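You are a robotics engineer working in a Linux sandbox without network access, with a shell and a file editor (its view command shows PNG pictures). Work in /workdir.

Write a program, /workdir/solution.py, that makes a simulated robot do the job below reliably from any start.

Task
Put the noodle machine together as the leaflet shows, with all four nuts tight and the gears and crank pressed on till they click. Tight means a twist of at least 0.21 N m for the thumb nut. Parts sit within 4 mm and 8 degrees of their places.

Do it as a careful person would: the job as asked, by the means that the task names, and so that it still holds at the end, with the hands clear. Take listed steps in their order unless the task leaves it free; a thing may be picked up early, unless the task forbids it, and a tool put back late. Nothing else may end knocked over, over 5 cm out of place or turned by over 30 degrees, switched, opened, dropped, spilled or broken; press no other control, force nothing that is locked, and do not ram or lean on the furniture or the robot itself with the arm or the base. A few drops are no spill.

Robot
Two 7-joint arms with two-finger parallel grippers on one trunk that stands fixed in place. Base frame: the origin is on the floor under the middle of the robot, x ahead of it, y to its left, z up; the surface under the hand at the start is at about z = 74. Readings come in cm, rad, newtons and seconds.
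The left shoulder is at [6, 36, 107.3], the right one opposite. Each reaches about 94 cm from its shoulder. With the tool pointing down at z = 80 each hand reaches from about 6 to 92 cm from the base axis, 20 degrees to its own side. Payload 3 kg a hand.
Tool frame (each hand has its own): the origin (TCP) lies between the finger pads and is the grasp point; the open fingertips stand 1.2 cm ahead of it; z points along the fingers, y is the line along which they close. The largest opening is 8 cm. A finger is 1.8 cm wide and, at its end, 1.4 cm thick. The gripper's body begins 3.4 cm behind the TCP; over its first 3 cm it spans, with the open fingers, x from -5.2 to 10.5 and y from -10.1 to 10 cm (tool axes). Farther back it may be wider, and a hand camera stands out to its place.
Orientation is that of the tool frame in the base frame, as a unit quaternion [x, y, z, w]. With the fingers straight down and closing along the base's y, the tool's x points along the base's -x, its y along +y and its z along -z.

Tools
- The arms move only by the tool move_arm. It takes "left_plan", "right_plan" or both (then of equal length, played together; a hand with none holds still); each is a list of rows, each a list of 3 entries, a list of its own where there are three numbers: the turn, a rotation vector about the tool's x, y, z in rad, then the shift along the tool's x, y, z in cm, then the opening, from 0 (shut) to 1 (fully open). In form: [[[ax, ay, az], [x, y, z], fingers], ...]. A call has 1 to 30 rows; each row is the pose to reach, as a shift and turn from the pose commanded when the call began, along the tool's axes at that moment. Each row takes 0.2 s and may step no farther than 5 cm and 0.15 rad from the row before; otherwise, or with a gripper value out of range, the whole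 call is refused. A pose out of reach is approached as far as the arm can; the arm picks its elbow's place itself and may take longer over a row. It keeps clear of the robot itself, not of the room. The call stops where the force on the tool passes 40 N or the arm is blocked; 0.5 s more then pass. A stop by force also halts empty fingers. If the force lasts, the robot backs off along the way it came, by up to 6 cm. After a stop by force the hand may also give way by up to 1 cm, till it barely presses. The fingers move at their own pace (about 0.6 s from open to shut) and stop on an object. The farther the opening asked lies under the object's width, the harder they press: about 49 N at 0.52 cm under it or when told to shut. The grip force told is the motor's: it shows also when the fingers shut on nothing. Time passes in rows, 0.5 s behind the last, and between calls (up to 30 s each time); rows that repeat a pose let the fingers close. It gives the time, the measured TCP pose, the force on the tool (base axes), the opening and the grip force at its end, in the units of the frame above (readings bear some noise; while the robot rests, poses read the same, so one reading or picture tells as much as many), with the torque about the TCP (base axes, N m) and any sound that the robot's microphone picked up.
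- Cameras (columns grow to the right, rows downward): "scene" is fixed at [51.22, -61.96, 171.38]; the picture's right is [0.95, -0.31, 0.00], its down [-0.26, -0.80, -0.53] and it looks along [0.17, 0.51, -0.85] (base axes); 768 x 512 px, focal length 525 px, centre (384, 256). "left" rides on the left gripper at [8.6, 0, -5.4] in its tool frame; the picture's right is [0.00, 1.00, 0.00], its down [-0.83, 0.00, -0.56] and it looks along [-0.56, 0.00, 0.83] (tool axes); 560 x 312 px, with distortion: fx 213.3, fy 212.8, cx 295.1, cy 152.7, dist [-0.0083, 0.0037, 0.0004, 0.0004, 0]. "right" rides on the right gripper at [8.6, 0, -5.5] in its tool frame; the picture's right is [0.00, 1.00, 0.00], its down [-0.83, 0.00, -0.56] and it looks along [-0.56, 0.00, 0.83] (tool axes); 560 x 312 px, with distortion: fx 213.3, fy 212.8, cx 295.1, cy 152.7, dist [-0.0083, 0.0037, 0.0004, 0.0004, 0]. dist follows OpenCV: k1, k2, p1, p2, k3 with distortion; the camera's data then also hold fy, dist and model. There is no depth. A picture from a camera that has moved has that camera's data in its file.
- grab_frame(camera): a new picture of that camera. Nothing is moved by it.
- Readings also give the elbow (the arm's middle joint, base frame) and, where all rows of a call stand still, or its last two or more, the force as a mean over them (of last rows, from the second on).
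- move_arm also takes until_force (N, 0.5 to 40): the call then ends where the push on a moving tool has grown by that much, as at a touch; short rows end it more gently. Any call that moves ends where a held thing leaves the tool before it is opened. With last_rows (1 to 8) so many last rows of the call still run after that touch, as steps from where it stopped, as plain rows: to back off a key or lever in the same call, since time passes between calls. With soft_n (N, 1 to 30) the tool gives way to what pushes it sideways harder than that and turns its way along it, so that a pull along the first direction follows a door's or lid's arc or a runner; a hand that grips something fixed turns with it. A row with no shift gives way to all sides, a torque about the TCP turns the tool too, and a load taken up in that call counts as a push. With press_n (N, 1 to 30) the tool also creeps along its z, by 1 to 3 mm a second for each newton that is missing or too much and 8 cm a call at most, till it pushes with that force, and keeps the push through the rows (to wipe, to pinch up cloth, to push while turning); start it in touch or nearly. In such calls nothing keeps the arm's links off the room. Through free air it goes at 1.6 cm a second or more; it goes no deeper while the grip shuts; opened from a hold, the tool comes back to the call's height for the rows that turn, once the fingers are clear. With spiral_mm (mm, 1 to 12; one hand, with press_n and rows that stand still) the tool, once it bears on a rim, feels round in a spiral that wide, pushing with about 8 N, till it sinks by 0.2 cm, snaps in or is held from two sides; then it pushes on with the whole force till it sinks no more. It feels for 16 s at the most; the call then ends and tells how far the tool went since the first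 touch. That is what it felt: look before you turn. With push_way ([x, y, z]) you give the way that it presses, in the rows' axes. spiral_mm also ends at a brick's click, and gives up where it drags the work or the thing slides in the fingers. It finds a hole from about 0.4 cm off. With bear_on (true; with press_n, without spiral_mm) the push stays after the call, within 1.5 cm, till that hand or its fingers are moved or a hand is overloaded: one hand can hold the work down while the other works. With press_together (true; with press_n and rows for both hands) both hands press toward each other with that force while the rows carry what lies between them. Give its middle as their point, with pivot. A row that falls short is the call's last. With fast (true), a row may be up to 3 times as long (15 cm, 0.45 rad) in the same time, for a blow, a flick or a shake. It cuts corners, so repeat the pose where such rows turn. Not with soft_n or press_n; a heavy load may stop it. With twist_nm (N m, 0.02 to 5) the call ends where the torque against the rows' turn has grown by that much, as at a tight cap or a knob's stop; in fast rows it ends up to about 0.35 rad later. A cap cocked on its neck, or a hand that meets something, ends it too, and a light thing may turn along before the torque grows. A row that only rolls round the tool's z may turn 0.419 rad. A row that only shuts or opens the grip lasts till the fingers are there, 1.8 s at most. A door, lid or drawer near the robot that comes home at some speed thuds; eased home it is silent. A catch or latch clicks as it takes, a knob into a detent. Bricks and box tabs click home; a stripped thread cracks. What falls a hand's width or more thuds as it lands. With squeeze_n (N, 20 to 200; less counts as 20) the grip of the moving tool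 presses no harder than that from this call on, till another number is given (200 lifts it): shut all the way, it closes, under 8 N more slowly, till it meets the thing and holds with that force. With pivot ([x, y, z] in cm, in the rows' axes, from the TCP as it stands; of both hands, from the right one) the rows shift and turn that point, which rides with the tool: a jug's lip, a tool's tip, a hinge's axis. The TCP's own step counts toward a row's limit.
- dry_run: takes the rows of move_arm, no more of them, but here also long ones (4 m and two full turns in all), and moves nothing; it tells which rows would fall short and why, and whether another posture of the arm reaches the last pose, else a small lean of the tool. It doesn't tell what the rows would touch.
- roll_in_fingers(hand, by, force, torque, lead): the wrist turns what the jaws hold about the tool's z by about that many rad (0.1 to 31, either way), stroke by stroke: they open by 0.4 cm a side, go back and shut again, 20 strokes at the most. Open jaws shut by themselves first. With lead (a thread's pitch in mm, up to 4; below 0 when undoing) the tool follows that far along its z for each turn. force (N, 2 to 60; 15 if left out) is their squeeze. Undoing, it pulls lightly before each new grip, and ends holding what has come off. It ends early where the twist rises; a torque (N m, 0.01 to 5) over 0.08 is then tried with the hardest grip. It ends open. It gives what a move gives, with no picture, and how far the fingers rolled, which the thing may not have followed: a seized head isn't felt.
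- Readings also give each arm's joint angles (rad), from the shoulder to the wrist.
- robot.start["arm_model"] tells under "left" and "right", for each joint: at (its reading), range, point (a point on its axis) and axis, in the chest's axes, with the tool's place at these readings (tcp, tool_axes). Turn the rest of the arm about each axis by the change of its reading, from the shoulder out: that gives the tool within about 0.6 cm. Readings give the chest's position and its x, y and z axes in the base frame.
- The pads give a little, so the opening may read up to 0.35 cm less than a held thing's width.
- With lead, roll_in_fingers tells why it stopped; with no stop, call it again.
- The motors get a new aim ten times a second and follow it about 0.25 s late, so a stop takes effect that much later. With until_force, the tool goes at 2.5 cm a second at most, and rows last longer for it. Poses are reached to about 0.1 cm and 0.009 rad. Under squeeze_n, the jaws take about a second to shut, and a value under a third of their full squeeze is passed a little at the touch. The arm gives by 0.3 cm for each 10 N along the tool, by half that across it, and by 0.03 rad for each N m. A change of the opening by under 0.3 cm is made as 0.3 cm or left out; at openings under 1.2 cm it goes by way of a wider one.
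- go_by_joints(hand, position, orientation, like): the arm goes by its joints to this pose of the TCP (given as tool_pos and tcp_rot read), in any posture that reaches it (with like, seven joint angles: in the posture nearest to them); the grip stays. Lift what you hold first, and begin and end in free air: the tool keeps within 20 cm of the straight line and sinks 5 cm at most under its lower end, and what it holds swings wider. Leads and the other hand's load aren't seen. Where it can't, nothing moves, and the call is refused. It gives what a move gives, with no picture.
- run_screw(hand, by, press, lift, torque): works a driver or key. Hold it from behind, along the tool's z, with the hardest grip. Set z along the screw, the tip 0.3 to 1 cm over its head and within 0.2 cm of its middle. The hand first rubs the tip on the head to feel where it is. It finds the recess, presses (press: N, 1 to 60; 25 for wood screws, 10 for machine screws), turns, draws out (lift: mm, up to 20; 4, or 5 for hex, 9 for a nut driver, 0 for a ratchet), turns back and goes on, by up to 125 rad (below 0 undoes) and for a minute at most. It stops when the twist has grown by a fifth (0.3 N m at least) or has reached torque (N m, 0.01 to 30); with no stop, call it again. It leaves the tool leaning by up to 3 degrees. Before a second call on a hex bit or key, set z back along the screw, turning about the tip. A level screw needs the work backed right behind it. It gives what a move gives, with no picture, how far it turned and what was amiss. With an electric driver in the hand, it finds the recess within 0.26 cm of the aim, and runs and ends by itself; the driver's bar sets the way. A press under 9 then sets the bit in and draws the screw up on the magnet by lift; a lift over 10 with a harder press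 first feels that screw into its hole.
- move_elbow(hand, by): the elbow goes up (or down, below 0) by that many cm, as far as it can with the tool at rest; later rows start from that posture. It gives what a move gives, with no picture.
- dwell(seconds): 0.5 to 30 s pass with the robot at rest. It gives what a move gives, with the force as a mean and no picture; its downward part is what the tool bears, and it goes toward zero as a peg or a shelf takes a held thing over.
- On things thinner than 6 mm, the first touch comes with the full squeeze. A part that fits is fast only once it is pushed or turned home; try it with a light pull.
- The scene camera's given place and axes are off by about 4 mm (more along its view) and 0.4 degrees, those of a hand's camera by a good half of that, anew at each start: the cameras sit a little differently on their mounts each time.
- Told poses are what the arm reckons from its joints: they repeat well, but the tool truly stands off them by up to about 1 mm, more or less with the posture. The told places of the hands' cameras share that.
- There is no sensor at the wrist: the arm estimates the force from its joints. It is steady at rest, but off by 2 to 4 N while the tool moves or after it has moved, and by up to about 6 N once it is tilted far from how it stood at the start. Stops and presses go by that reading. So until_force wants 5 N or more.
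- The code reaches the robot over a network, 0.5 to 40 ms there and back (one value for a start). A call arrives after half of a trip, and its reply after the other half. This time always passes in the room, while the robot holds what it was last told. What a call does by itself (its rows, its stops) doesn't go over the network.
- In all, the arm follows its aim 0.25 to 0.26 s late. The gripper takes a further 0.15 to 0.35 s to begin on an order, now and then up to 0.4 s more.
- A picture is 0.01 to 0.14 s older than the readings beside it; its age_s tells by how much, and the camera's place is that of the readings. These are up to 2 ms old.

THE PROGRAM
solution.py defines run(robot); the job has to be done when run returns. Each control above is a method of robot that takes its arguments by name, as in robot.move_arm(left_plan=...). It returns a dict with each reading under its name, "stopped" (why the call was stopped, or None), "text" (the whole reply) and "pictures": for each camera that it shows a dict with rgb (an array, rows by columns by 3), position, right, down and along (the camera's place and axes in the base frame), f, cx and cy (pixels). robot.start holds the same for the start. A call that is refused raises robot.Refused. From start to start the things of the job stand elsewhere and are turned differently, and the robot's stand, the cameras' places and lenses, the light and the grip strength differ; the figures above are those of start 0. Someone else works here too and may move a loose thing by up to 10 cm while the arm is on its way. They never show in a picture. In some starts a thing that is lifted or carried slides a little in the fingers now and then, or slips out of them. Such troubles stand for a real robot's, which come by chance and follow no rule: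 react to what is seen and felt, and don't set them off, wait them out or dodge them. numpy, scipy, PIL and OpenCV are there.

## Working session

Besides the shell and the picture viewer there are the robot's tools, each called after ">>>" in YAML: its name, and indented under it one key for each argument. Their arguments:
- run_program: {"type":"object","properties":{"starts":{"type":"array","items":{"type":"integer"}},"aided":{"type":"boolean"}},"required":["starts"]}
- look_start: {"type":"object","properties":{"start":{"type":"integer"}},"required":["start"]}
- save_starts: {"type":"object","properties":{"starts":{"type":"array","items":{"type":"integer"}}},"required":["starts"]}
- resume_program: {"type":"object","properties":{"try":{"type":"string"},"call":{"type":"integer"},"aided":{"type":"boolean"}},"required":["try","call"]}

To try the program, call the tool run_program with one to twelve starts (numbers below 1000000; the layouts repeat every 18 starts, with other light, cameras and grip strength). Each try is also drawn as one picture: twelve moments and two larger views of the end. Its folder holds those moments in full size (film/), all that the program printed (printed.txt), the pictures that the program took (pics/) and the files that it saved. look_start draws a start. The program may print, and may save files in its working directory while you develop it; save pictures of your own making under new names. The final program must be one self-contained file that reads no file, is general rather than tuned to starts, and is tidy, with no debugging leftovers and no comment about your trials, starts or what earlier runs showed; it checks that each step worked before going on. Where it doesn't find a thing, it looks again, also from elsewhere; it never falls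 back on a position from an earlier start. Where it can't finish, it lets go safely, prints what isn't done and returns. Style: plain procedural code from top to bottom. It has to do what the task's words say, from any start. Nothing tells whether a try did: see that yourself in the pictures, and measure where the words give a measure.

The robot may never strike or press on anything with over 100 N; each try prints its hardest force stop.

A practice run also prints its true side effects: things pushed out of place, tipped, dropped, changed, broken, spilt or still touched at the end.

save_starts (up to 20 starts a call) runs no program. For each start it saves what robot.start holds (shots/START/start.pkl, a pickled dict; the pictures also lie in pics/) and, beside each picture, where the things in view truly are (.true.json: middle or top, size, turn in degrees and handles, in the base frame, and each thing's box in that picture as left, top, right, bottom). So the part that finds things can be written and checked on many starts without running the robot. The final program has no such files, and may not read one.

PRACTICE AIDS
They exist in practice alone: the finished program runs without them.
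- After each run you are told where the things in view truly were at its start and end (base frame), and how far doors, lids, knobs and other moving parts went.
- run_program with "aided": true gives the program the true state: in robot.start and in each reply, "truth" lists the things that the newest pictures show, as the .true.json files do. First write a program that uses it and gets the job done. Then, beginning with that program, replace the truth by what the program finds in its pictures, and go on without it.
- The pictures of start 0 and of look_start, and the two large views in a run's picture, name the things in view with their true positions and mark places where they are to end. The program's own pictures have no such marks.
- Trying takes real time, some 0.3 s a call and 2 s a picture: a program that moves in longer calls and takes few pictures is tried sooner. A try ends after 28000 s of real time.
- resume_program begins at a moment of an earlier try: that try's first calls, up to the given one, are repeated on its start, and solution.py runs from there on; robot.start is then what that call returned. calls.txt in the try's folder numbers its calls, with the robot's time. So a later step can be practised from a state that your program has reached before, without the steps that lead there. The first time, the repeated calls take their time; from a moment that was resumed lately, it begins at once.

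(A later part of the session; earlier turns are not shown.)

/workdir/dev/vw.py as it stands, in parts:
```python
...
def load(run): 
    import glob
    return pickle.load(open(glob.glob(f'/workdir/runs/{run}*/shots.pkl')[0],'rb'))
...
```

```bash
cd /workdir/dev; cat lib0.py; echo ------; cat geo.py; echo ------; cat vw.py
```

```text
import numpy as np, cv2, pickle, os, sys, time
from scipy.spatial.transform import Rotation as Rot
DOWN = np.diag([-1.0, 1.0, -1.0])
S = {}
def Rz(d): return Rot.from_euler('z', d, degrees=True).as_matrix()
def Ry(d): return Rot.from_euler('y', d, degrees=True).as_matrix()
def Rx(d): return Rot.from_euler('x', d, degrees=True).as_matrix()
def init(robot):
    S['robot']=robot; S['r']=robot.start; S['shots']=[]
    for h in ('left','right'):
        S[h]=dict(p=np.array(robot.start[h+'_tool_pos'],float),R=Rot.from_quat(robot.start[h+'_tcp_rot']).as_matrix(),g=min(1,robot.start[h+'_grip_width']/8))
def meas(h):
    r=S['r']; return np.array(r[h+'_tool_pos'],float),Rot.from_quat(r[h+'_tcp_rot']).as_matrix()
def move(h,p=None,R=None,g=None,step=4.5,hold=0,verbose=True,**kw):
    a=S[h]; p=a['p'] if p is None else np.array(p,float); R=a['R'] if R is None else R; g=a['g'] if g is None else g
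    while True:
        d=a['R'].T@(p-a['p']); w=Rot.from_matrix(a['R'].T@R).as_rotvec()
        n=max(1,int(np.ceil(np.linalg.norm(d)/step)),int(np.ceil(np.linalg.norm(w)/0.14)))
        m=min(n,30-hold)
        rows=[[list(map(float,w*k/n)),list(map(float,d*k/n)),float(g)] for k in range(1,m+1)]
        if m==n: rows+=[rows[-1]]*hold
        r=S['robot'].move_arm(**{h+'_plan':rows},**kw); S['r']=r
        a['p']=a['p']+a['R']@(d*m/n); a['R']=a['R']@Rot.from_rotvec(w*m/n).as_matrix(); a['g']=g
        mp,mR=meas(h)
        err=np.linalg.norm(mp-a['p'])
        if verbose: print(h,'cmd',a['p'].round(2),'meas',mp,'rot err',np.degrees(Rot.from_matrix(a['R'].T@mR).as_rotvec()).round(2),'F',r[h+'_ft_force'],'M',r[h+'_moment'],'w',r[h+'_grip_width'],r[h+'_finger_force'],'stopped',r['stopped'],'t',r['clock'])
        if r['stopped'] or err>0.5:
            print('   TEXT:',r['text'].split('\n')[0], '|', r['text'].split('chest axes')[-1][60:])
            a['p'],a['R']=mp,mR
            return r
        if m==n: return r
def snap(cam,tag=''):
    r=S['robot'].grab_frame(camera=cam); p=r['pictures'][cam]
    S['shots'].append(dict(p,tag=tag,cam=cam,truth=r.get('truth'),tool=(meas(cam) if cam!='scene' else None)))
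    return p
def dump(name='shots.pkl'):
    pickle.dump(S['shots'],open(name,'wb'))
CAM_T=np.array([8.6,0,-5.45]); CAM_A=np.array([-0.5622,0,0.827])
def look_at(h,target,dist,R,**kw):
    c=np.array(target,float)-R@CAM_A*dist
    return move(h,c-R@CAM_T,R,**kw)
------
import numpy as np, cv2
from scipy.spatial.transform import Rotation
TABLE=74.0
def turn(axis, degrees):
    return Rotation.from_euler(axis, degrees, degrees=True).as_matrix()
def pose(position=(0, 0, 0), rotation=np.eye(3)):
    T = np.eye(4); T[:3, :3], T[:3, 3] = rotation, position
    return T
def flat_pose(x, y, z, yaw): return pose((x, y, z), turn('z', yaw))
def small_move(v): return pose(v[:3], Rotation.from_rotvec(v[3:]).as_matrix())
def inverse(T): return pose(-T[:3, :3].T @ T[:3, 3], T[:3, :3].T)
def apply(T, points): return np.asarray(points, float) @ T[:3, :3].T + T[:3, 3]
def unit(v): return v / np.maximum(np.linalg.norm(v, axis=-1, keepdims=True), 1e-9)
def yaw_of(T): return np.degrees(np.arctan2(T[1, 0], T[0, 0]))

# ---- shapes
def box(x0, x1, y0, y1, z0, z1):
    return ('box', np.sort([[x0, y0, z0], [x1, y1, z1]], axis=0).astype(float))
def rod(axis, u, v, a0, a1, radius):
    """cylinder along axis (0,1,2), through (u,v) in the other two coordinates"""
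    return ('rod', axis, np.array([u, v], float), min(a0, a1), max(a0, a1), radius)
def along(axis, uv, a):
    uv = np.atleast_2d(uv)
    return np.insert(np.broadcast_to(uv, (max(len(uv), np.size(a)), 2)), axis, a, axis=1).astype(float)
def line(p, q, spacing=0.35, n=None):
    p, q = np.array(p, float), np.array(q, float)
    n = n or max(1, int(np.linalg.norm(q - p) / spacing))
    s = (np.arange(n) + 1.0) / (n + 1)
    return np.hstack([p + s[:, None] * (q - p), np.tile(unit(q - p), (n, 1))])
def ring(axis, u, v, a, radius, n=24):
    t = np.arange(n) * 2 * np.pi / n
    c, s = np.cos(t), np.sin(t)
    return np.hstack([along(axis, np.c_[u + radius * c, v + radius * s], a), along(axis, np.c_[-s, c], 0)])
def outline(shape, eye, spacing=0.3):
    """Edge samples of a shape as seen from eye: fixed edges and the flanks of its rods"""
    out = [shape['edges']]
    for f in shape.get('flanks', ()):
        _, axis, uv, a0, a1, radius = f[:6]
        d = np.delete(eye, axis) - uv
        dist = max(np.linalg.norm(d), radius * 1.01)
        for side in (-1, 1):
            t = np.arctan2(d[1], d[0]) + side * np.arccos(radius / dist)
            at = uv + radius * np.array([np.cos(t), np.sin(t)])
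            out.append(line(along(axis, at, a0)[0], along(axis, at, a1)[0], spacing, n=f[6] if len(f)>6 else None))
    return np.vstack(out)
def hidden(points, eye, solids, grow):
    d = points - eye
    d = np.where(np.abs(d) < 1e-9, 1e-9, d)
    hit = np.zeros(len(points), bool)
    for s in solids:
        if s[0] == 'box':
            a, b = (s[1][0] - grow - eye) / d, (s[1][1] + grow - eye) / d
            near, far = np.minimum(a, b).max(1), np.maximum(a, b).min(1)
        else:
            _, axis, uv, a0, a1, radius = s[:6]
            a, b = (a0 - grow - eye[axis]) / d[:, axis], (a1 + grow - eye[axis]) / d[:, axis]
            e, f = np.delete(eye, axis) - uv, np.delete(d, axis, 1)
            A, B = (f * f).sum(1), f @ e
            D = B * B - A * (e @ e - (radius + grow) ** 2)
            root = np.sqrt(np.maximum(D, 0))
            near = np.maximum(np.minimum(a, b), (-B - root) / A)
            far = np.minimum(np.maximum(a, b), (-B + root) / A)
        hit |= (near < far) & (near < 1) & (far > 0)
    return hit
def pixels(pic, p):
    """Pixels of points given in the camera's frame"""
    z = np.maximum(p[..., 2], 0.5)
    x, y = p[..., 0] / z, p[..., 1] / z
    k1, k2, p1, p2 = pic['dist'][:4]
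    r2 = np.minimum(x * x + y * y, 4.0)
    k = 1 + k1 * r2 + k2 * r2 * r2
    return np.stack([(x * k + 2 * p1 * x * y + p2 * (r2 + 2 * x * x)) * pic['f'] + pic['cx'],
                     (y * k + p1 * (r2 + 2 * y * y) + 2 * p2 * x * y) * pic['fy'] + pic['cy']], -1)
def sample(image, uv):
    uv = np.asarray(uv, np.float32)
    flat = uv.reshape(-1, 2)
    n = len(flat); w = 1024
    flat = np.vstack([flat, np.zeros((-n % w, 2), np.float32)]).reshape(-1, w, 2)
    out = cv2.remap(image, flat, None, cv2.INTER_LINEAR, borderMode=cv2.BORDER_REPLICATE)
    return out.reshape((-1,) + image.shape[2:])[:n].reshape(uv.shape[:-1] + image.shape[2:])
def find_edges(image, uv, tangent, reach):
    """offset along the normal of the best colour step, and its strength"""
    normal = np.c_[-tangent[:, 1], tangent[:, 0]]
    s = np.arange(-reach - 1.5, reach + 1.6, 0.5)
    grid = uv[:, None, None] + s[None, :, None, None] * normal[:, None, None] + np.array([-1.2, 0, 1.2])[None, None, :, None] * tangent[:, None, None]
    profile = sample(image, grid).mean(2)
    step = np.linalg.norm(profile[:, 4:] + profile[:, 3:-1] - profile[:, 1:-3] - profile[:, :-4], axis=2) / 2
    s = s[2:-2]
    a, b, c = step[:, :-2], step[:, 1:-1], step[:, 2:]
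    score = np.where((b >= a) & (b >= c), np.sqrt(b) * np.exp(-0.5 * (s[1:-1] / (0.8 * reach)) ** 2), 0)
    k = score.argmax(1); i = np.arange(len(uv))
    a, b, c = a[i, k], b[i, k], c[i, k]
    offset = s[1:-1][k] + 0.25 * (a - c) / np.minimum(a - 2 * b + c, -1e-6)
    strength = np.where(score[i, k] > 0, b, 0)
    return normal, np.where(strength>0,offset,0), strength
def finger_mask(shape, width=8.0):
    m = np.zeros(shape[:2], np.uint8)
    dx=(8-width)/2*21.0
    cv2.fillPoly(m,[np.array([(164+dx,210),(214+dx,210),(214+dx,276),(170+dx,292),(150+dx*1.4,312),(70,312),(140+dx,250)]).astype(int),np.array([(426-dx,210),(366-dx,210),(366-dx,276),(415-dx,292),(430-dx*1.4,312),(510,312),(450-dx,250)]).astype(int)],1)
    return m
------
import pickle,numpy as np,cv2,sys
def load(run): 
    import glob
    return pickle.load(open(glob.glob(f'/workdir/runs/{run}*/shots.pkl')[0],'rb'))
def proj(c,P):
    d=np.asarray(P,float)-c['position'];z=d@c['along'];x=d@c['right']/z;y=d@c['down']/z
    k1,k2,p1,p2,_=c.get('dist',[0]*5);r2=x*x+y*y;k=1+k1*r2+k2*r2*r2
    return np.stack([(x*k+2*p1*x*y+p2*(r2+2*x*x))*c['f']+c['cx'],(y*k+p1*(r2+2*y*y)+2*p2*x*y)*c.get('fy',c['f'])+c['cy']],-1)
def bgr(c,gam=0.7): return ((c['rgb'][...,::-1]/255.)**gam*255).astype(np.uint8)
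def tile(ims,n,out='/workdir/pics/a.png'):
    h=max(i.shape[0] for i in ims);w=max(i.shape[1] for i in ims)
    ims=[cv2.copyMakeBorder(i,0,h-i.shape[0],0,w-i.shape[1],0) for i in ims]
    while len(ims)%n: ims.append(ims[0]*0)
    cv2.imwrite(out,np.vstack([np.hstack(ims[r:r+n]) for r in range(0,len(ims),n)]))
def lab(im,t): cv2.putText(im,str(t),(4,16),0,0.5,(0,255,255),1);return im
if __name__=='__main__':
    sh=load(sys.argv[1]);idx=eval(sys.argv[2]);s=float(sys.argv[3]);n=int(sys.argv[4])
    tile([lab(cv2.resize(bgr(sh[i]),None,fx=s,fy=s,interpolation=cv2.INTER_CUBIC),f"{i} {sh[i]['tag']}") for i in idx],n,sys.argv[5] if len(sys.argv)>5 else '/workdir/pics/a.png')
def ray(c,u,v):
    K=np.array([[c['f'],0,c['cx']],[0,c.get('fy',c['f']),c['cy']],[0,0,1.]])
    x,y=cv2.undistortPoints(np.array([[[u,v]]],float),K,np.array(c.get('dist',np.zeros(5)),float))[0,0]
    d=c['along']+x*c['right']+y*c['down'];return c['position'],d/np.linalg.norm(d)
def tri(obs):
    A=0;b=0
    for c,u,v in obs:
        p,d=ray(c,u,v);Q=np.eye(3)-np.outer(d,d);A=A+Q;b=b+Q@p
    X=np.linalg.solve(A,b);return X,max(np.linalg.norm(proj(c,X)-(u,v)) for c,u,v in obs)
def onz(c,u,v,z):
    p,d=ray(c,u,v);return p+d*(z-p[2])/d[2]
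def survey(s): return load(f"00{6 if s<9 else 7}_start{s}/../00{6 if s<9 else 7}_start{s}")if 0 else pickle.load(open(f"/workdir/runs/00{6 if s<9 else 7}_start{s}/shots.pkl",'rb'))
```

```bash
cd /workdir/dev; cat fitdim.py; echo ------; cat f_frame.py; echo ------; cat f_all.py; echo ------; cat f_parts.py
```

```text
from geo import *
from vw import load,tile,lab,bgr,survey
def mkpic(c,key='',id=0):
    p=dict(c);p['img']=c['rgb'].astype(np.float32);p['key']=key+c['cam'][0];p['id']=f'v{key}_{id}'
    Rm=np.c_[c['right'],c['down'],c['along']];u,_,v=np.linalg.svd(Rm)
    p['T']=pose(c['position'],u@v);p['mask']=finger_mask(c['rgb'].shape,c.get('width',8));p['toolT']=pose(*c['tool']);return p
MK=('tx','ty','tz','rx','ry','rz')
class Rec(dict):
    def __init__(s,d): super().__init__(d);s.used=set()
    def __getitem__(s,k): s.used.add(k);return super().get(k,0.)
def campose(pic,P,intool=False):
    h=pic['key'];T=pic['T']@small_move(np.array([P[h+k] for k in MK])*[1,1,1,.01,.01,.01])
    if not intool: T[:3,3]+=[P[pic['id']+k] for k in 'xyz']
    return T
def run(items,P,sig,reaches=(5,4,3,2.5,2,2,1.5,1.5),show=None,P0=None):
    """items: (pic, shapefn(P), posefn(P) or None for the tool)"""
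    keys=list(sig);P0=dict(P if P0 is None else P0);P=dict(P);ix={k:i for i,k in enumerate(keys)}
    for k in keys: P.setdefault(k,0.);P0.setdefault(k,0.)
    def geom(it,P):
        pic,fn,pf=it;C=inverse(campose(pic,P,pf is None))@(pic['toolT'] if pf is None else pf(P))
        q=dict(pic);h=pic['key'];q['f']=pic['f']*(1+P[h+'f']/100);q['fy']=pic['fy']*(1+P[h+'f']/100);q['cx']=pic['cx']+P[h+'cx'];q['cy']=pic['cy']+P[h+'cy']
        return C,q
    for reach in reaches:
        shapes={};obs=[];blocks=[]
        for _,fn,_ in items:
            if fn in shapes: continue
            R=Rec(P);s=fn(R);shapes[fn]=(s,{k:fn(Rec({**P,k:P[k]+1e-4})) for k in R.used if k in ix})
        for it in items:
            shape,ds=shapes[it[1]];R=Rec(P);C,q=geom(it,R);eye=inverse(C)[:3,3];e=outline(shape,eye);uv=pixels(q,apply(C,e[:,:3]))
            t=pixels(q,apply(C,e[:,:3]+0.01*e[:,3:]))-uv;ln=np.linalg.norm(t,axis=1)/0.01;t=unit(t)
            ok=(uv[:,0]>5)&(uv[:,0]<554)&(uv[:,1]>5)&(uv[:,1]<306)&(apply(C,e[:,:3])[:,2]>3)&(ln>2)
            ok&=~hidden(e[:,:3],eye,shape['solids'],-0.03)
            if it[2] is not None: ok&=sample(q['mask'],uv)==0
            n,o,s=find_edges(q['img'],uv,t,reach);ok2=ok&(s>5);tg=uv+n*o[:,None]
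            obs.append((ok2,n,tg,np.minimum(s/20,1),ok,uv));J={}
            for k in R.used:
                if k in ix:
                    C2,q2=geom(it,Rec({**P,k:P[k]+1e-4}));J[k]=((pixels(q2,apply(C2,e[:,:3]))-uv)*n).sum(1)[ok2]/1e-4
            for k,s2 in ds.items():
                e2=outline(s2,eye) if s2.get('flanks')!=[] and any(not all(np.array_equal(x,y) for x,y in zip(a,b)) for a,b in zip(s2.get('flanks',()),shape.get('flanks',()))) else np.vstack([s2['edges'],e[len(s2['edges']):]])
                J[k]=J.get(k,0)+((pixels(q,apply(C,e2[:,:3]))-uv)*n).sum(1)[ok2]/1e-4
            if J: blocks.append((np.array([ix[k] for k in J]),np.array(list(J.values())).T,-o[ok2],np.minimum(s/20,1)[ok2]))
        L=np.array([1/sig[k]**2 for k in keys]);x0=np.array([P[k]-P0[k] for k in keys]);dx=np.zeros(len(keys))
        for _ in range(6):
            H=np.diag(L);g=L*x0
            for i,J,r,w0 in blocks:
                w=w0/(1+((r+J@dx[i])/(0.25*reach))**2);H[np.ix_(i,i)]+=J.T@(J*w[:,None]);g[i]+=J.T@(w*r)
            dx=-np.linalg.solve(H,g)
        for k,d in zip(keys,dx): P[k]+=d
    sd=np.sqrt(np.diag(np.linalg.inv(H)));r=np.concatenate([b[2] for b in blocks])
    if show is not None:
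        print('n',len(r),'median',np.median(np.abs(r)).round(3))
        print(' '.join(f'{k}={P[k]:.3f}({sd[ix[k]]:.2f})' for k in show if k in ix))
    return P,obs
def draw(items,obs,s=2,crop=True,pad=12):
    ims={}
    for it,(ok,n,tg,w,vis,uv) in zip(items,obs):
        pic=it[0]
        if id(pic) not in ims: ims[id(pic)]=(cv2.resize(bgr(pic),None,fx=s,fy=s,interpolation=cv2.INTER_CUBIC),[])
        im,bb=ims[id(pic)]
        for p,g,t in zip(uv[vis],ok[vis],tg[vis]):
            cv2.circle(im,tuple(((p+.5)*s-.5).round().astype(int)),1,(0,0,255) if not g else (0,255,0) if np.linalg.norm(p-t)<.6 else (255,0,255),-1);bb.append(p)
    out=[]
    for im,bb in ims.values():
        if crop and len(bb):
            lo=np.maximum(np.min(bb,0)-pad,0)*s;hi=(np.max(bb,0)+pad)*s;im=im[int(lo[1]):int(hi[1]),int(lo[0]):int(hi[0])]
        out.append(im)
    return out
def mountsig(key):
    return {key+k:(.25 if k[0]=='t' else .45) for k in MK}
------
from fitdim import *
import pickle

def frame(P):
    g=lambda k:P[k]
    yi,yo,zt,zs,xe,sw,ch=g('yi'),g('yo'),g('zt'),g('zs'),g('xe'),g('sw'),0.25
    xs=[g('s1'),g('s2'),g('s3'),g('s4')];E=[];Sd=[];F=[]
    for s in(-1,1):
        Sd.append(box(-g('xf'),xe,s*yi,s*yo,0,zs))
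        ends=[-g('xf')]+[x+k*sw for x in xs for k in(-1,1)]+[xe]
        for a,b in zip(ends[::2],ends[1::2]):
            Sd.append(box(a,b,s*yi,s*yo,zs-.1,zt))
            for y in(yi,yo):
                for x in(a,b): E.append(line((x,s*y,zs),(x,s*y,zt-ch),n=8))
            for y in (yi+g('cy'),yo-g('cy')): E.append(line((a+ch,s*y,zt),(b-ch,s*y,zt),n=6))
        for x in xs:
            for y in(yi,yo): E.append(line((x-sw,s*y,zs),(x+sw,s*y,zs),n=2))
        for x in(-g('xf'),xe): E.append(line((x,s*yo,1.5),(x,s*yo,zs),n=10))
        for x in(-g('sx'),g('sx')):
            F.append(rod(2,x,s*g('sy'),zt+.2,13.6,g('sr'))+(8,));E.append(ring(2,x,s*g('sy'),g('sz'),g('sr2'),8));Sd.append(rod(2,x,s*g('sy'),zt,g('sz')-.1,g('sr')))
        F.append(rod(2,g('px'),s*g('py'),g('bz'),g('pz')-.2,g('pr'))+(3,));E.append(ring(2,g('px'),s*g('py'),g('pz'),g('pr2'),10))
        E.append(line((g('b0'),s*g('by'),g('bz')),(g('b1'),s*g('by'),g('bz')),n=6))
        E.append(line((g('a0')+.5,s*g('ay'),.5),(g('a1')-.5,s*g('ay'),.5),n=30))
    E.append(line((g('b1'),-g('by'),g('bz')),(g('b1'),g('by'),g('bz')),n=20))
    E.append(line((g('b0'),-g('by'),g('bz')),(g('b0'),g('by'),g('bz')),n=20))
    E.append(line((g('a0'),-g('ay'),.5),(g('a0'),g('ay'),.5),n=20))
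    E.append(line((g('a1'),-g('ay'),.5),(g('a1'),g('ay'),.5),n=20))
    Sd+=[box(g('b0'),g('b1'),-g('by'),g('by'),0,g('bz')),box(-10.8,-9.8,-yi,yi,0,4),box(g('a0'),g('a1'),-g('ay'),g('ay'),0,.5)]
    return dict(edges=np.vstack(E),solids=Sd,flanks=F)
P=dict(X=69.7,Y=-3.1,A=0,yi=6.85,yo=8.1,zt=10.9,zs=6.9,xe=10.8,xf=10.8,sw=.62,s1=-6.5,s2=-2.8,s3=1.75,s4=6.3,cy=0.1,sx=9.3,sy=7.5,sr=.3,sr2=.25,sz=14.1,px=12.6,py=3.45,pr=.3,pr2=.25,pz=11.4,bz=10,b0=11.3,b1=14.3,by=5.4,a0=-11.7,a1=15,ay=9.4)
------
from f_frame import *
PF={k:v for k,v in pickle.load(open('P005.pkl','rb')).items() if k in P and k not in 'XYA'}

def finger(P):
    E=[];a,zt,z0=P['fa'],P['fzt'],P['fz0']
    for s in(-1,1):
        E+=[line((a,s*4.2,zt),(a,s*5.3,zt),n=6),line((a,s*P['fyb'],z0),(a,s*P['fyb'],zt),n=6),line((a,s*P['fyo'],z0+.1),(a,s*P['fyo'],zt),n=6),
            line((-P['fa2'],s*4.05,z0),(-P['fa2'],s*4.75,z0),n=4),line((-a,s*P['fyc'],z0),(a,s*P['fyc'],z0),n=6),
            line((a,s*P['f1'],-.3),(a,s*P['f2'],-1.5),n=8),line((-a,s*P['f3'],-.3),(-a,s*P['f4'],-1.5),n=8)]
    return dict(edges=np.vstack(E),solids=[],flanks=[])
PG=dict(fa=.9,fzt=1.21,fz0=-.26,fyb=4.82,fyo=5.36,fa2=.9,fyc=4.78,f1=5.44,f2=6.28,f3=4.8,f4=5.33)
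NOM={'r':np.array([8.565,0,-5.40]),'l':np.array([8.585,0,-5.50])}
RN=np.array([[0,-.8271,-.5621],[1,0,0],[0,-.5621,.8271]]);RN/=np.linalg.norm(RN,axis=0)
def mk(c,key,i,mode='cam'):
    c=dict(c,cx=c['cx']-.5,cy=c['cy']-.5,f=c['f']*.9965,fy=c['fy']*.9965);p=mkpic(c,key,i);N=pose(NOM[c['cam'][0]],RN);Tt=p['T']@inverse(N)
    if mode=='tool': Tt[:3,3]=c['tool'][0];p['T']=Tt@N
    p['toolT']=Tt;return p
def fpose(k): return lambda P: flat_pose(P[k+'X'],P[k+'Y'],TABLE,P[k+'A'])
if __name__=='__main__':
    import sys
    mode=sys.argv[1]
    PF.update({k:v for k,v in pickle.load(open('Pall_cam.pkl','rb')).items() if k in PF or k in PG});P={**PG,**PF};items=[];sig={};ALL={}
    for s in range(18):
        k=f's{s}';pics=[mk(c,k,i,mode) for i,c in enumerate(survey(s))]
        fi=[(pics[i],finger,None) for i in(1,2,7,10,11,16)];fp=fpose(k);fr=[(pics[i],frame,fp) for i in(3,4,5,6,7,8,12,13,14,15,16,17)]
        sg={**mountsig(k+'l'),**mountsig(k+'r')}
        Q,_=run(fi,P,sg,(10,8,6,4,3))
        # coarse frame: green silhouette
        best=None;c=pics[3];r,g,b=c['img'].transpose(2,0,1);gm=((g>1.15*r)&(g>b)).astype(np.float32);gm=cv2.GaussianBlur(gm,(0,0),1.5)
        XX,YY=np.meshgrid(np.arange(60,80,.25),np.arange(-12,14,.25));e=frame(Rec(P))['edges'][::3,:3];C=inverse(campose(c,Rec(Q)))
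        gx=np.hypot(cv2.Sobel(gm,-1,1,0),cv2.Sobel(gm,-1,0,1))
        sc=sample(gx,pixels(c,apply(C,e[None]+np.c_[XX.ravel(),YY.ravel(),np.full(XX.size,74)][:,None]))).sum(1);j=sc.argmax()
        Q[k+'X'],Q[k+'Y'],Q[k+'A']=XX.ravel()[j],YY.ravel()[j],0;sg.update({k+'X':1,k+'Y':1,k+'A':3})
        Q,o=run(fi+fr,Q,sg,(6,4,3,2),P0={**Q,**{m:0 for m in sg if m[-2:] in MK}})
        P.update(Q);sig.update(sg);items+=fi+fr
        for it in fr:
            for a in 'xyz': sig[it[0]['id']+a]=.03
    dims=[k for k in dict.fromkeys(list(PF)+list(PG)) if k!='fa']
    sig.update({k:.3 for k in dims})
    P,obs=run(items,P,sig,(2.5,2,2,1.5,1.5),show=dims,P0={k:v for k,v in P.items() if k[-2:] not in MK})
    print('view offs rms',np.std([P[k] for k in sig if k[0]=='v']))
    print(np.array([[P[f's{s}{k}'] for k in 'XYA'] for s in range(18)]).T.round(2))
    for h in 'lr': print(h,[(round(np.mean([P[f's{s}{h}{k}'] for s in range(18)]),3),round(np.std([P[f's{s}{h}{k}'] for s in range(18)]),3)) for k in MK])
    pickle.dump(P,open(f'Pall_{mode}.pkl','wb'))
------
from f_all import *
PA=pickle.load(open('Pall_tool.pkl','rb'));sh=load('005');pics=[mk(c,'s0',100+i,'tool') for i,c in enumerate(sh)]+[mk(c,'s0',i,'tool') for i,c in enumerate(survey(0))]
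def rect(x,y,z,nx,ny): return [line((-x,s*y,z),(x,s*y,z),n=nx) for s in(-1,1)]+[line((s*x,-y,z),(s*x,y,z),n=ny) for s in(-1,1)]
def keeper(k):
    def f(P):
        L,w,h=P[k+'L'],P['kw'],P['kh'];E=rect(L,w,h,14,5)
        for s in(-1,1):
            E.append(line((-L,s*w,P['ks']),(L,s*w,P['ks']),n=10))
            for t in(-1,1):
                for u in (-1,1): E.append(line((t*P[k+'l']+u*P['klx'],s*P['kly'],0),(t*P[k+'l']+u*P['klx'],s*P['kly'],2),n=4))
        return dict(edges=np.vstack(E),solids=[box(-L,L,-w,w,P['ks'],h)]+[box(t*P[k+'l']-P['klx'],t*P[k+'l']+P['klx'],-P['kly'],P['kly'],0,3) for t in(-1,1)],flanks=[])
    return f
def nut(P): return dict(edges=np.vstack([ring(2,0,0,P['nh'],P['nr'],32),ring(2,0,0,P['nh2'],P['nb'],12)]),solids=[],flanks=[])
def gear(k):
    return lambda P: dict(edges=np.vstack([ring(2,0,0,P[k+'h'],P[k+'r'],24),ring(2,0,0,P[k+'h'],P[k+'b'],16),ring(2,0,0,P[k+'d'],P[k+'R'],48)]),solids=[rod(2,0,0,0,P[k+'h'],P[k+'r'])],flanks=[rod(2,0,0,1,2,P[k+'r'])+(4,)])
def crank(P):
    E=[ring(2,0,0,P['ch'],P['cr'],24),ring(2,0,0,P['ch'],P['cb'],16)]+[line((1.2,s*P['cw'],z),(P['cl'],s*P['cw'],z),n=8) for s in(-1,1) for z in(0.05,P['ct'])]+[line((P['cl'],-.6,P['ct']),(P['cl'],.6,P['ct']),n=3)]
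    return dict(edges=np.vstack(E),solids=[rod(2,0,0,0,P['ch'],P['cr']),box(0,P['cl'],-P['cw'],P['cw'],0,P['ct']),rod(2,P['cx'],0,0,6,P['cg'])],flanks=[rod(2,0,0,.2,1.6,P['cr'])+(4,),rod(2,P['cx'],0,3.0,5.3,P['cg'])+(6,)])
def chute(P):
    a,b,h,t=P['ua'],P['ub'],P['uh'],P['ut'];E=[]
    for s in(-1,1):
        E+=[ring(2,P['ux'],s*P['uy'],t,P['ur'],12),line((s*a,-5.6,t),(s*a,5.6,t),n=20),line((-a,s*b,h),(a,s*b,h),n=12),line((-a,s*P['ui'],h),(a,s*P['ui'],h),n=12)]
        E+=[line((u*a,s*b,.3),(u*a,s*b,h),n=5) for u in(-1,1)]
    return dict(edges=np.vstack(E),solids=[box(-a,a,-b,b,0,t)]+[box(-a,a,s*b,s*P['ui'],0,h) for s in(-1,1)],flanks=[])
def strap(P):
    return dict(edges=np.vstack(rect(P['tL'],P['tw'],P['th'],30,4)+rect(P['tL'],P['tw'],P['tb'],30,4)+[ring(2,s*P['tx'],0,P['th'],P['tr'],12) for s in(-1,1)]),solids=[box(-P['tL'],P['tL'],-P['tw'],P['tw'],P['tb'],P['th'])],flanks=[])
def roller(k):
    def f(P):
        z,R,L,r,a,b=P[k+'z'],P[k+'R'],P[k+'L'],P['ra'],P[k+'a'],P[k+'b']
        return dict(edges=np.vstack([ring(1,0,z,s*L,R,32) for s in(-1,1)]+[ring(1,0,z,-a,r,12),ring(1,0,z,b,r,12)]),solids=[rod(1,0,z,-L,L,R),rod(1,0,z,-a,b,r)],flanks=[rod(1,0,z,-L,L,R)+(24,),rod(1,0,z,-a+.2,-L,r)+(8,),rod(1,0,z,L,b-.2,r)+(5,)])
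    return f
D=dict(gL=2.85,lL=3.3,kw=1.05,kh=3.6,ks=2.1,gl=1.85,ll=2.3,klx=.6,kly=.65,nh=1.55,nh2=1.5,nr=1.38,nb=.3,sh=2,sr=1,sb=.62,sd=.7,sR=1.7,bh=2.2,br=1.,bb=.62,bd=.7,bR=2.2,
 ch=1.7,cr=1.05,cb=.62,cw=.7,cl=5.8,ct=.6,cx=5.0,cg=.85,ua=3.6,ub=6,uh=2.4,ut=.25,ux=0,uy=3.5,ur=.45,ui=5.75,tL=10.6,tw=.9,th=2,tb=1.2,tx=9.3,tr=.4,
 Gz=2.6,GR=1.8,GL=6.7,Ga=10.8,Gb=8.6,Sz=3,SR=2.2,SL=6.7,Sa=10.8,Sb=8.6,Dz=3,DR=2.2,DL=6.7,Da=13,Db=8.6,ra=.6)
kg,kl,gs,gb,rG,rS,rD=keeper('g'),keeper('l'),gear('s'),gear('b'),roller('G'),roller('S'),roller('D')
R_=[7,8,9,10,11,12,13,14,15,16,24,25,26];L_=[17,18,19,20,21,33,34,35]
objs=[(kg,60.7,-18.1,12,[7,8,24,25]),(kg,59.4,-30.1,0,[7,13,24,25]),(kl,57,-26,5,[7,24,25]),(kl,57.2,-34.3,-4,[7,8,13,14,24,25]),
(nut,67.6,-17.4,0,[9,10,24,25]),(nut,72.5,-30.6,0,[9,10,11,24,25]),(nut,68.3,-25.8,0,[8,9,10,11,24,25]),(nut,72,-43.1,0,[11,13,24,25]),
(gs,74.3,-24.8,0,[7,9,10,11,25,26]),(gs,74.3,-18.55,0,[7,9,10,25,26]),(gb,81.9,-48.56,0,[12,24,26]),(gb,76.2,-37.03,0,[9,10,11,12,26]),
(crank,58.43,-38.6,-84,[13,14,24,25]),(chute,89.9,-28.1,23,[15,16,24,26]),(strap,87.45,22.05,88.5,[19,20,21,35,33]),
(rG,58.05,29,4,[17,33,34]),(rG,64.85,29.5,4,[17,18,33,34]),(rS,71.65,29.9,4,[17,18,19,34,35]),(rD,78.35,30.4,4,[19,20,34,35])]
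P={k:v for k,v in PA.items() if k[:3] in('s0l','s0r') or k[:4]=='vs0_'};P.update(D);items=[];sig={}
for j,(fn,x,y,a,ids) in enumerate(objs):
    k=f'o{j}';P.update({k+'X':x,k+'Y':y,k+'A':a});sig.update({k+'X':.2,k+'Y':.2,k+'A':3});fp=fpose(k);items+=[(pics[i],fn,fp) for i in ids]
sig.update({k:.2 for k in D})
P,obs=run(items,P,sig,(6,5,4,3,3,2))
for i in range(24):
    for a in 'xyz': sig[pics[i]['id']+a]=.03
P,obs=run(items,P,sig,(2,2,1.5,1.5),show=list(D))
print([(round(P[f'o{j}X'],2),round(P[f'o{j}Y'],2),round(P[f'o{j}A'],1)) for j in range(len(objs))])
sel=[i for i,it in enumerate(items) if any(it[0] is pics[j] for j in(8,10,14,16,17,20))]
tile(draw([items[i] for i in sel],[obs[i] for i in sel],3),3)
```

```bash
cd /workdir/dev; cat kin.py; cat e4.py; cat e2.py; ls ../pics ../runs; python3 vw.py 006_start0 "[0,1,2,9,10,11,3,5,13]" 1 3
```

```text
import numpy as np,pickle
from scipy.spatial.transform import Rotation as Rot
from scipy.optimize import least_squares
st=pickle.load(open('/workdir/shots/0/start.pkl','rb'))
M=st['arm_model']; CH=np.array(st['chest position'])
DOWN = np.diag([-1.0, 1.0, -1.0])
def Rz(d): return Rot.from_euler('z', d, degrees=True).as_matrix()
def Ry(d): return Rot.from_euler('y', d, degrees=True).as_matrix()
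def Rx(d): return Rot.from_euler('x', d, degrees=True).as_matrix()
def fk(h,q,pts=False):
    m=M[h];R=np.eye(3);t=np.zeros(3);P=[]
    for i in range(7):
        a=np.array(m['axis'][i]);a/=np.linalg.norm(a);p=np.array(m['point'][i])
        P.append(R@p+t+CH)
        Ri=Rot.from_rotvec(a*(q[i]-m['at'][i])).as_matrix()
        t=t+R@(p-Ri@p);R=R@Ri
    if pts: return np.array(P)
    return R@np.array(m['tcp'])+t+CH,R@np.array(m['tool_axes']).T
def ik(h,p,R,q0=None,w=0.02):
    m=M[h];q0=np.array(m['at']) if q0 is None else np.array(q0);lo,hi=np.array(m['range']).T
    def f(q):
        a,b=fk(h,q);return np.r_[a-p,30*Rot.from_matrix(b.T@R).as_rotvec(),w*(q-q0)]
    r=least_squares(f,np.clip(q0,lo+1e-3,hi-1e-3),bounds=(lo,hi))
    return r.x,np.linalg.norm(r.fun[:6])
if __name__=='__main__':
    for h in ('left','right'):
        print(fk(h,np.zeros(7),True).round(2),fk(h,np.zeros(7)))
    R=Ry(-90)@DOWN@Rz(180)
    for x in range(86,100,2):
        for yaw in (20,):
            print(x,ik('right',np.array([x,-10,88]),Rz(yaw)@R,[0.3,1,0,1,0,2.5,-3]))
def run(robot):
    init(robot)
    def v(h,p,R,tag):
        move(h,p,R,hold=2,verbose=False); snap(h,tag)
    def w(h,T,d,R,tag):
        look_at(h,T,d,R,hold=2,verbose=False); snap(h,tag)
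    move('left',[55,40,108],DOWN,verbose=False)
    for h,s in (('right',-1),('left',1)):
        v(h,[66,28*s,104],Ry(15)@DOWN,'high')
        v(h,[64,28*s,92],Ry(15)@DOWN,'near')
        v(h,[78,28*s,92],Ry(5)@DOWN,'far')
        v(h,[66,4*s,104],Ry(15)@DOWN,'fr0')
        w(h,[68,0,82],22,Ry(-15)@DOWN,'fr1')
        w(h,[67,0,82],21,Ry(30)@DOWN,'fr2')
        w(h,[69,0,82],22,Rz(-s*90)@Ry(20)@DOWN,'fr3')
        w(h,[69,0,82],24,Rz(-s*90)@Ry(-15)@DOWN,'fr4')
        move(h,[66,4*s,100],DOWN,verbose=False)
        w(h,[67,0,82],22,Rz(s*70)@Ry(15)@DOWN,'fr5')
        move(h,[55,40*s,108],DOWN,verbose=False)
    dump()
def fk(h,q):
    st=S['robot'].start;m=st['arm_model'][h];R=np.eye(3);t=np.zeros(3)
    for i in range(7):
        a=np.array(m['axis'][i]);a/=np.linalg.norm(a);p=np.array(m['point'][i])
        Ri=Rot.from_rotvec(a*(q[i]-m['at'][i])).as_matrix()
        t=t+R@(p-Ri@p);R=R@Ri
    return R@np.array(m['tcp'])+t+np.array(st['chest position']),R@np.array(m['tool_axes']).T
def joints(h,q):
    p,R=fk(h,q)
    try:
        r=S['robot'].go_by_joints(hand=h,position=list(map(float,p)),orientation=list(map(float,Rot.from_matrix(R).as_quat())),like=list(map(float,q)))
    except S['robot'].Refused as e:
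        print('refused',e);return
    S['r']=r;S[h]['p'],S[h]['R']=meas(h);print(h,p.round(1),r[h+'_tool_pos'],r[h+'_joint angles'],r['stopped'],r['clock'])
def run(robot):
    init(robot)
    move('left',[55,35,108],DOWN)
    for h,o in (('right','left'),('left','right')):
        joints(h,[0.2,0.6,0,1.3,0,1.0,-1.5])
        joints(h,[0.25,1.1,0,0.7,0,0.5,-3.0])
        for q in ([0.25,1.42,0.1,0.55,0,0.2,-3.1],[0.32,1.45,0.1,0.55,0,0.15,-3.1],[0.4,1.45,0.1,0.55,0,0.1,-3.0],[0.25,1.5,0.1,0.52,0,0.2,-3.1],[0.2,1.45,0.1,0.52,0,0.0,-3.2],[0.3,1.45,0.1,0.52,0,-0.1,-3.1],[0.38,1.45,0.1,0.52,0,-0.2,-3.0],[0.22,1.42,0.1,0.52,0,-0.25,-3.1]):
            joints(h,q); robot.dwell(seconds=0.5); snap(h,'leaf')
        joints(h,[0.2,0.6,0,1.3,0,1.0,-1.5])
        joints(h,[0.0,0.0,0,2.0,0,1.14,0])
    dump()
../pics:
a.png
b.png

../runs:
002_start1
003_start0
004_start0
005_start0
006_start0
006_start1
006_start2
006_start3
006_start4
006_start5
006_start6
006_start7
006_start8
007_start10
007_start11
007_start12
007_start13
007_start14
007_start15
007_start16
007_start17
007_start9
```

View /workdir/pics/a.png

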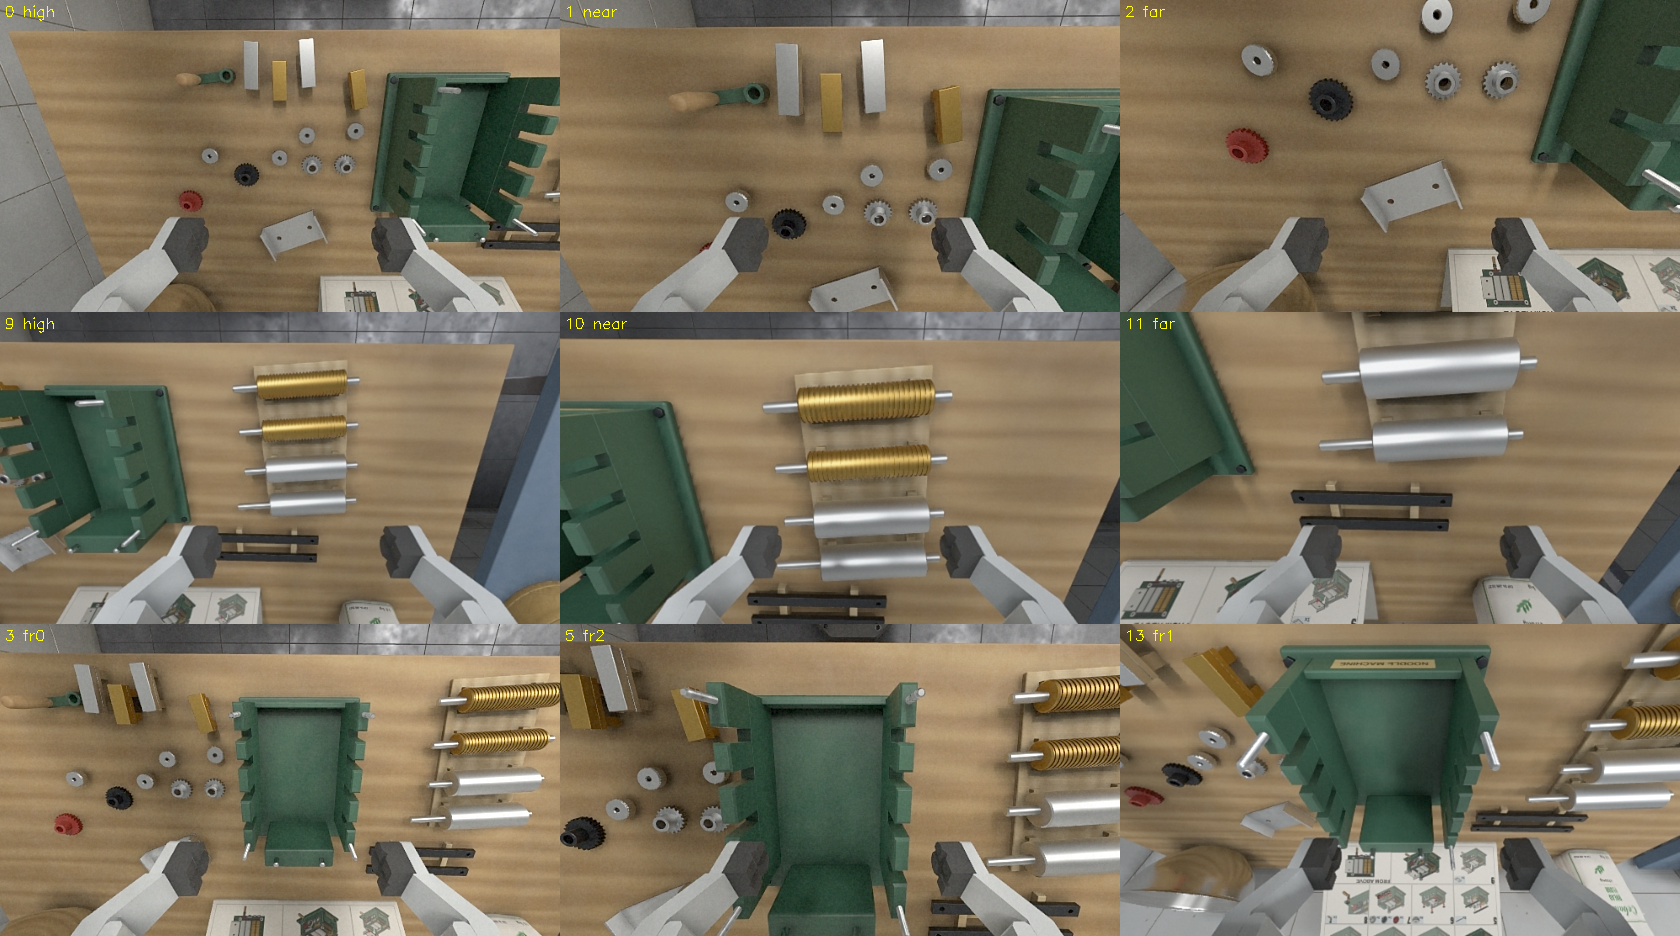

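View /workdir/start0/pics/000_scene.png

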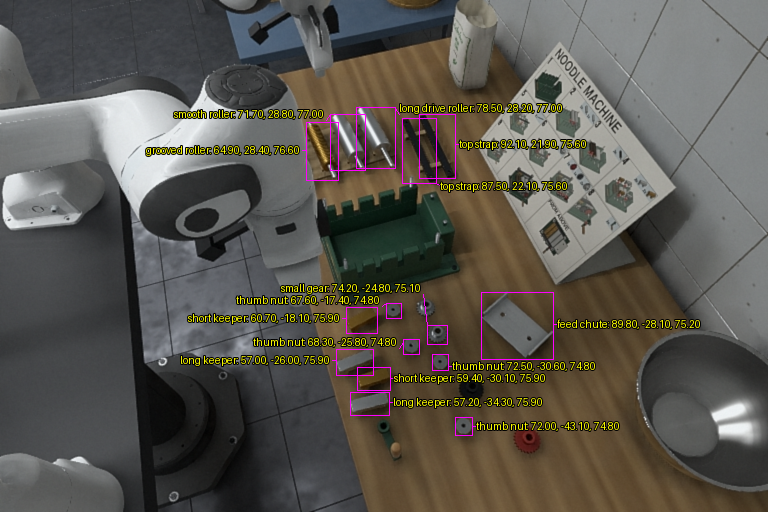

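```bash
cd /workdir/dev; python3 f_parts.py; python3 -c "
import pickle
P=pickle.load(open('Pall_tool.pkl','rb'))
print({k:round(v,3) for k,v in P.items() if k[:3] in('s0l','s0r','s0X','s0Y','s0A')})
print({k:round(v,3) for k,v in P.items() if k[0] not in 'v' and not (k[0]=='s' and k[1].isdigit() and len(k)>2)})
"; cat ../shots/0/pics/000_scene.true.json | python3 -c "
import json,sys
d=json.load(sys.stdin)
for t in (d if isinstance(d,list) else d['things']): print(t)"
```

```text
n 6293 median 0.258
gL=2.850(0.01) lL=3.268(0.01) kw=1.021(0.00) kh=3.678(0.02) ks=2.078(0.03) gl=1.857(0.02) ll=2.316(0.01) klx=0.589(0.01) kly=0.610(0.02) nh=1.555(0.02) nh2=1.576(0.02) nr=1.418(0.01) nb=0.339(0.01) sh=2.139(0.02) sr=1.016(0.01) sb=0.626(0.01) sd=0.759(0.02) sR=1.692(0.01) bh=2.174(0.02) br=1.046(0.01) bb=0.628(0.01) bd=0.628(0.03) bR=2.382(0.01) ch=1.684(0.03) cr=1.080(0.01) cb=0.637(0.01) cw=0.808(0.02) cl=5.800(0.20) ct=0.507(0.05) cx=5.097(0.02) cg=0.920(0.02) ua=3.606(0.02) ub=5.988(0.02) uh=2.355(0.05) ut=0.354(0.05) ux=0.007(0.02) uy=3.508(0.02) ur=0.460(0.01) ui=5.985(0.02) tL=10.557(0.03) tw=0.903(0.01) th=2.008(0.03) tb=1.317(0.04) tx=9.288(0.03) tr=0.346(0.01) Gz=2.650(0.03) GR=1.758(0.01) GL=6.542(0.01) Ga=10.595(0.03) Gb=8.900(0.03) Sz=3.004(0.03) SR=2.200(0.01) SL=6.510(0.01) Sa=10.423(0.02) Sb=8.955(0.04) Dz=2.990(0.03) DR=2.206(0.01) DL=6.504(0.02) Da=12.781(0.03) Db=8.929(0.05) ra=0.118(0.01)
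[(np.float64(60.7), np.float64(-18.05), np.float64(12.1)), (np.float64(59.39), np.float64(-30.1), np.float64(0.2)), (np.float64(56.99), np.float64(-25.97), np.float64(4.6)), (np.float64(57.25), np.float64(-34.25), np.float64(-3.7)), (np.float64(67.57), np.float64(-17.43), np.float64(-0.0)), (np.float64(72.5), np.float64(-30.61), np.float64(-0.0)), (np.float64(68.35), np.float64(-25.73), np.float64(0.0)), (np.float64(72.04), np.float64(-43.05), np.float64(-0.0)), (np.float64(74.26), np.float64(-24.75), np.float64(0.0)), (np.float64(74.17), np.float64(-18.61), np.float64(-0.0)), (np.float64(82.08), np.float64(-48.63), np.float64(-0.0)), (np.float64(76.29), np.float64(-37.02), np.float64(0.0)), (np.float64(58.47), np.float64(-38.62), np.float64(-82.9)), (np.float64(89.85), np.float64(-28.07), np.float64(23.2)), (np.float64(87.51), np.float64(22.06), np.float64(88.4)), (np.float64(58.08), np.float64(28.79), np.float64(2.9)), (np.float64(64.88), np.float64(29.25), np.float64(3.5)), (np.float64(71.65), np.float64(29.69), np.float64(3.6)), (np.float64(78.45), np.float64(30.15), np.float64(4.2))]
{'s0ltx': np.float64(-0.232), 's0lty': np.float64(-0.111), 's0ltz': np.float64(-0.061), 's0lrx': np.float64(-0.261), 's0lry': np.float64(-0.342), 's0lrz': np.float64(0.214), 's0rtx': np.float64(0.252), 's0rty': np.float64(-0.121), 's0rtz': np.float64(0.15), 's0rrx': np.float64(0.07), 's0rry': np.float64(-0.089), 's0rrz': np.float64(-0.034), 's0X': np.float64(69.617), 's0Y': np.float64(-3.03), 's0A': np.float64(-0.041)}
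{'fa': 0.9, 'fzt': np.float64(0.964), 'fz0': np.float64(-0.586), 'fyb': np.float64(4.92), 'fyo': np.float64(5.411), 'fa2': np.float64(0.748), 'fyc': np.float64(4.767), 'f1': np.float64(5.348), 'f2': np.float64(6.199), 'f3': np.float64(4.658), 'f4': np.float64(5.271), 'yi': np.float64(6.824), 'yo': np.float64(8.177), 'zt': np.float64(10.898), 'zs': np.float64(6.892), 'xe': np.float64(10.667), 'xf': np.float64(10.698), 'sw': np.float64(0.648), 's1': np.float64(-6.671), 's2': np.float64(-2.964), 's3': np.float64(1.589), 's4': np.float64(6.193), 'cy': np.float64(0.106), 'sx': np.float64(9.309), 'sy': np.float64(7.488), 'sr': np.float64(0.294), 'sr2': np.float64(0.192), 'sz': np.float64(13.995), 'px': np.float64(12.599), 'py': np.float64(3.501), 'pr': np.float64(0.382), 'pr2': np.float64(0.385), 'pz': np.float64(11.251), 'bz': np.float64(9.738), 'b0': np.float64(11.023), 'b1': np.float64(14.305), 'by': np.float64(5.448), 'a0': np.float64(-11.568), 'a1': np.float64(14.996), 'ay': np.float64(9.826)}
{'name': 'grooved roller', 'centre': [58.1, 27.9, 76.6], 'size': [3.6, 3.6, 19.4], 'yaw': 4.0, 'tilt': 90, 'foot_top_z': [74.7, 78.5]}
{'name': 'grooved roller', 'centre': [64.9, 28.4, 76.6], 'size': [3.6, 3.6, 19.4], 'yaw': 4.0, 'tilt': 90, 'foot_top_z': [74.7, 78.5], 'box': [306, 122, 338, 180]}
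{'name': 'smooth roller', 'centre': [71.7, 28.8, 77.0], 'size': [4.4, 4.4, 19.4], 'yaw': 4.0, 'tilt': 90, 'foot_top_z': [74.7, 79.3], 'box': [330, 114, 365, 170]}
{'name': 'long drive roller', 'centre': [78.5, 28.2, 77.0], 'size': [4.4, 4.4, 21.6], 'yaw': 4.0, 'tilt': 90, 'foot_top_z': [74.7, 79.3], 'box': [356, 107, 395, 168]}
{'name': 'short keeper', 'centre': [60.7, -18.1, 75.9], 'size': [2.1, 5.7, 3.7], 'yaw': -78.0, 'tilt': 0, 'foot_top_z': [74.0, 77.7], 'box': [346, 307, 377, 333]}
{'name': 'short keeper', 'centre': [59.4, -30.1, 75.9], 'size': [2.1, 5.7, 3.7], 'yaw': -90.0, 'tilt': 0, 'foot_top_z': [74.0, 77.7], 'box': [357, 367, 390, 390]}
{'name': 'long keeper', 'centre': [57.0, -26.0, 75.9], 'size': [2.1, 6.6, 3.7], 'yaw': -85.0, 'tilt': 0, 'foot_top_z': [74.0, 77.7], 'box': [336, 349, 373, 375]}
{'name': 'long keeper', 'centre': [57.2, -34.3, 75.9], 'size': [2.1, 6.6, 3.7], 'yaw': -94.0, 'tilt': 0, 'foot_top_z': [74.0, 77.7], 'box': [350, 392, 389, 415]}
{'name': 'top strap', 'centre': [87.5, 22.1, 75.6], 'size': [21.2, 1.8, 0.8], 'yaw': -92.0, 'tilt': 0, 'foot_top_z': [75.2, 76.0], 'box': [402, 118, 436, 183]}
{'name': 'top strap', 'centre': [92.1, 21.9, 75.6], 'size': [21.2, 1.8, 0.8], 'yaw': -92.0, 'tilt': 0, 'foot_top_z': [75.2, 76.0], 'box': [419, 114, 455, 178]}
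{'name': 'feed chute', 'centre': [89.8, -28.1, 75.2], 'size': [12.0, 7.2, 2.4], 'yaw': -67.0, 'tilt': 0, 'foot_top_z': [74.0, 76.4], 'box': [481, 292, 553, 359]}
{'name': 'thumb nut', 'centre': [67.6, -17.4, 74.8], 'size': [2.8, 2.8, 1.7], 'yaw': -80.0, 'tilt': 0, 'foot_top_z': [74.0, 75.7], 'box': [386, 303, 401, 318]}
{'name': 'thumb nut', 'centre': [72.5, -30.6, 74.8], 'size': [2.8, 2.8, 1.7], 'yaw': -93.0, 'tilt': 0, 'foot_top_z': [74.0, 75.7], 'box': [432, 354, 448, 370]}
{'name': 'thumb nut', 'centre': [68.3, -25.8, 74.8], 'size': [2.8, 2.8, 1.7], 'yaw': -107.0, 'tilt': 0, 'foot_top_z': [74.0, 75.7], 'box': [403, 339, 419, 354]}
{'name': 'thumb nut', 'centre': [72.0, -43.1, 74.8], 'size': [2.8, 2.8, 1.7], 'yaw': -83.0, 'tilt': 0, 'foot_top_z': [74.0, 75.7], 'box': [455, 417, 472, 435]}
{'name': 'small gear', 'centre': [74.2, -24.8, 75.1], 'size': [3.6, 3.6, 2.2], 'yaw': -98.0, 'tilt': 0, 'foot_top_z': [74.0, 76.2], 'box': [427, 325, 447, 344]}
```

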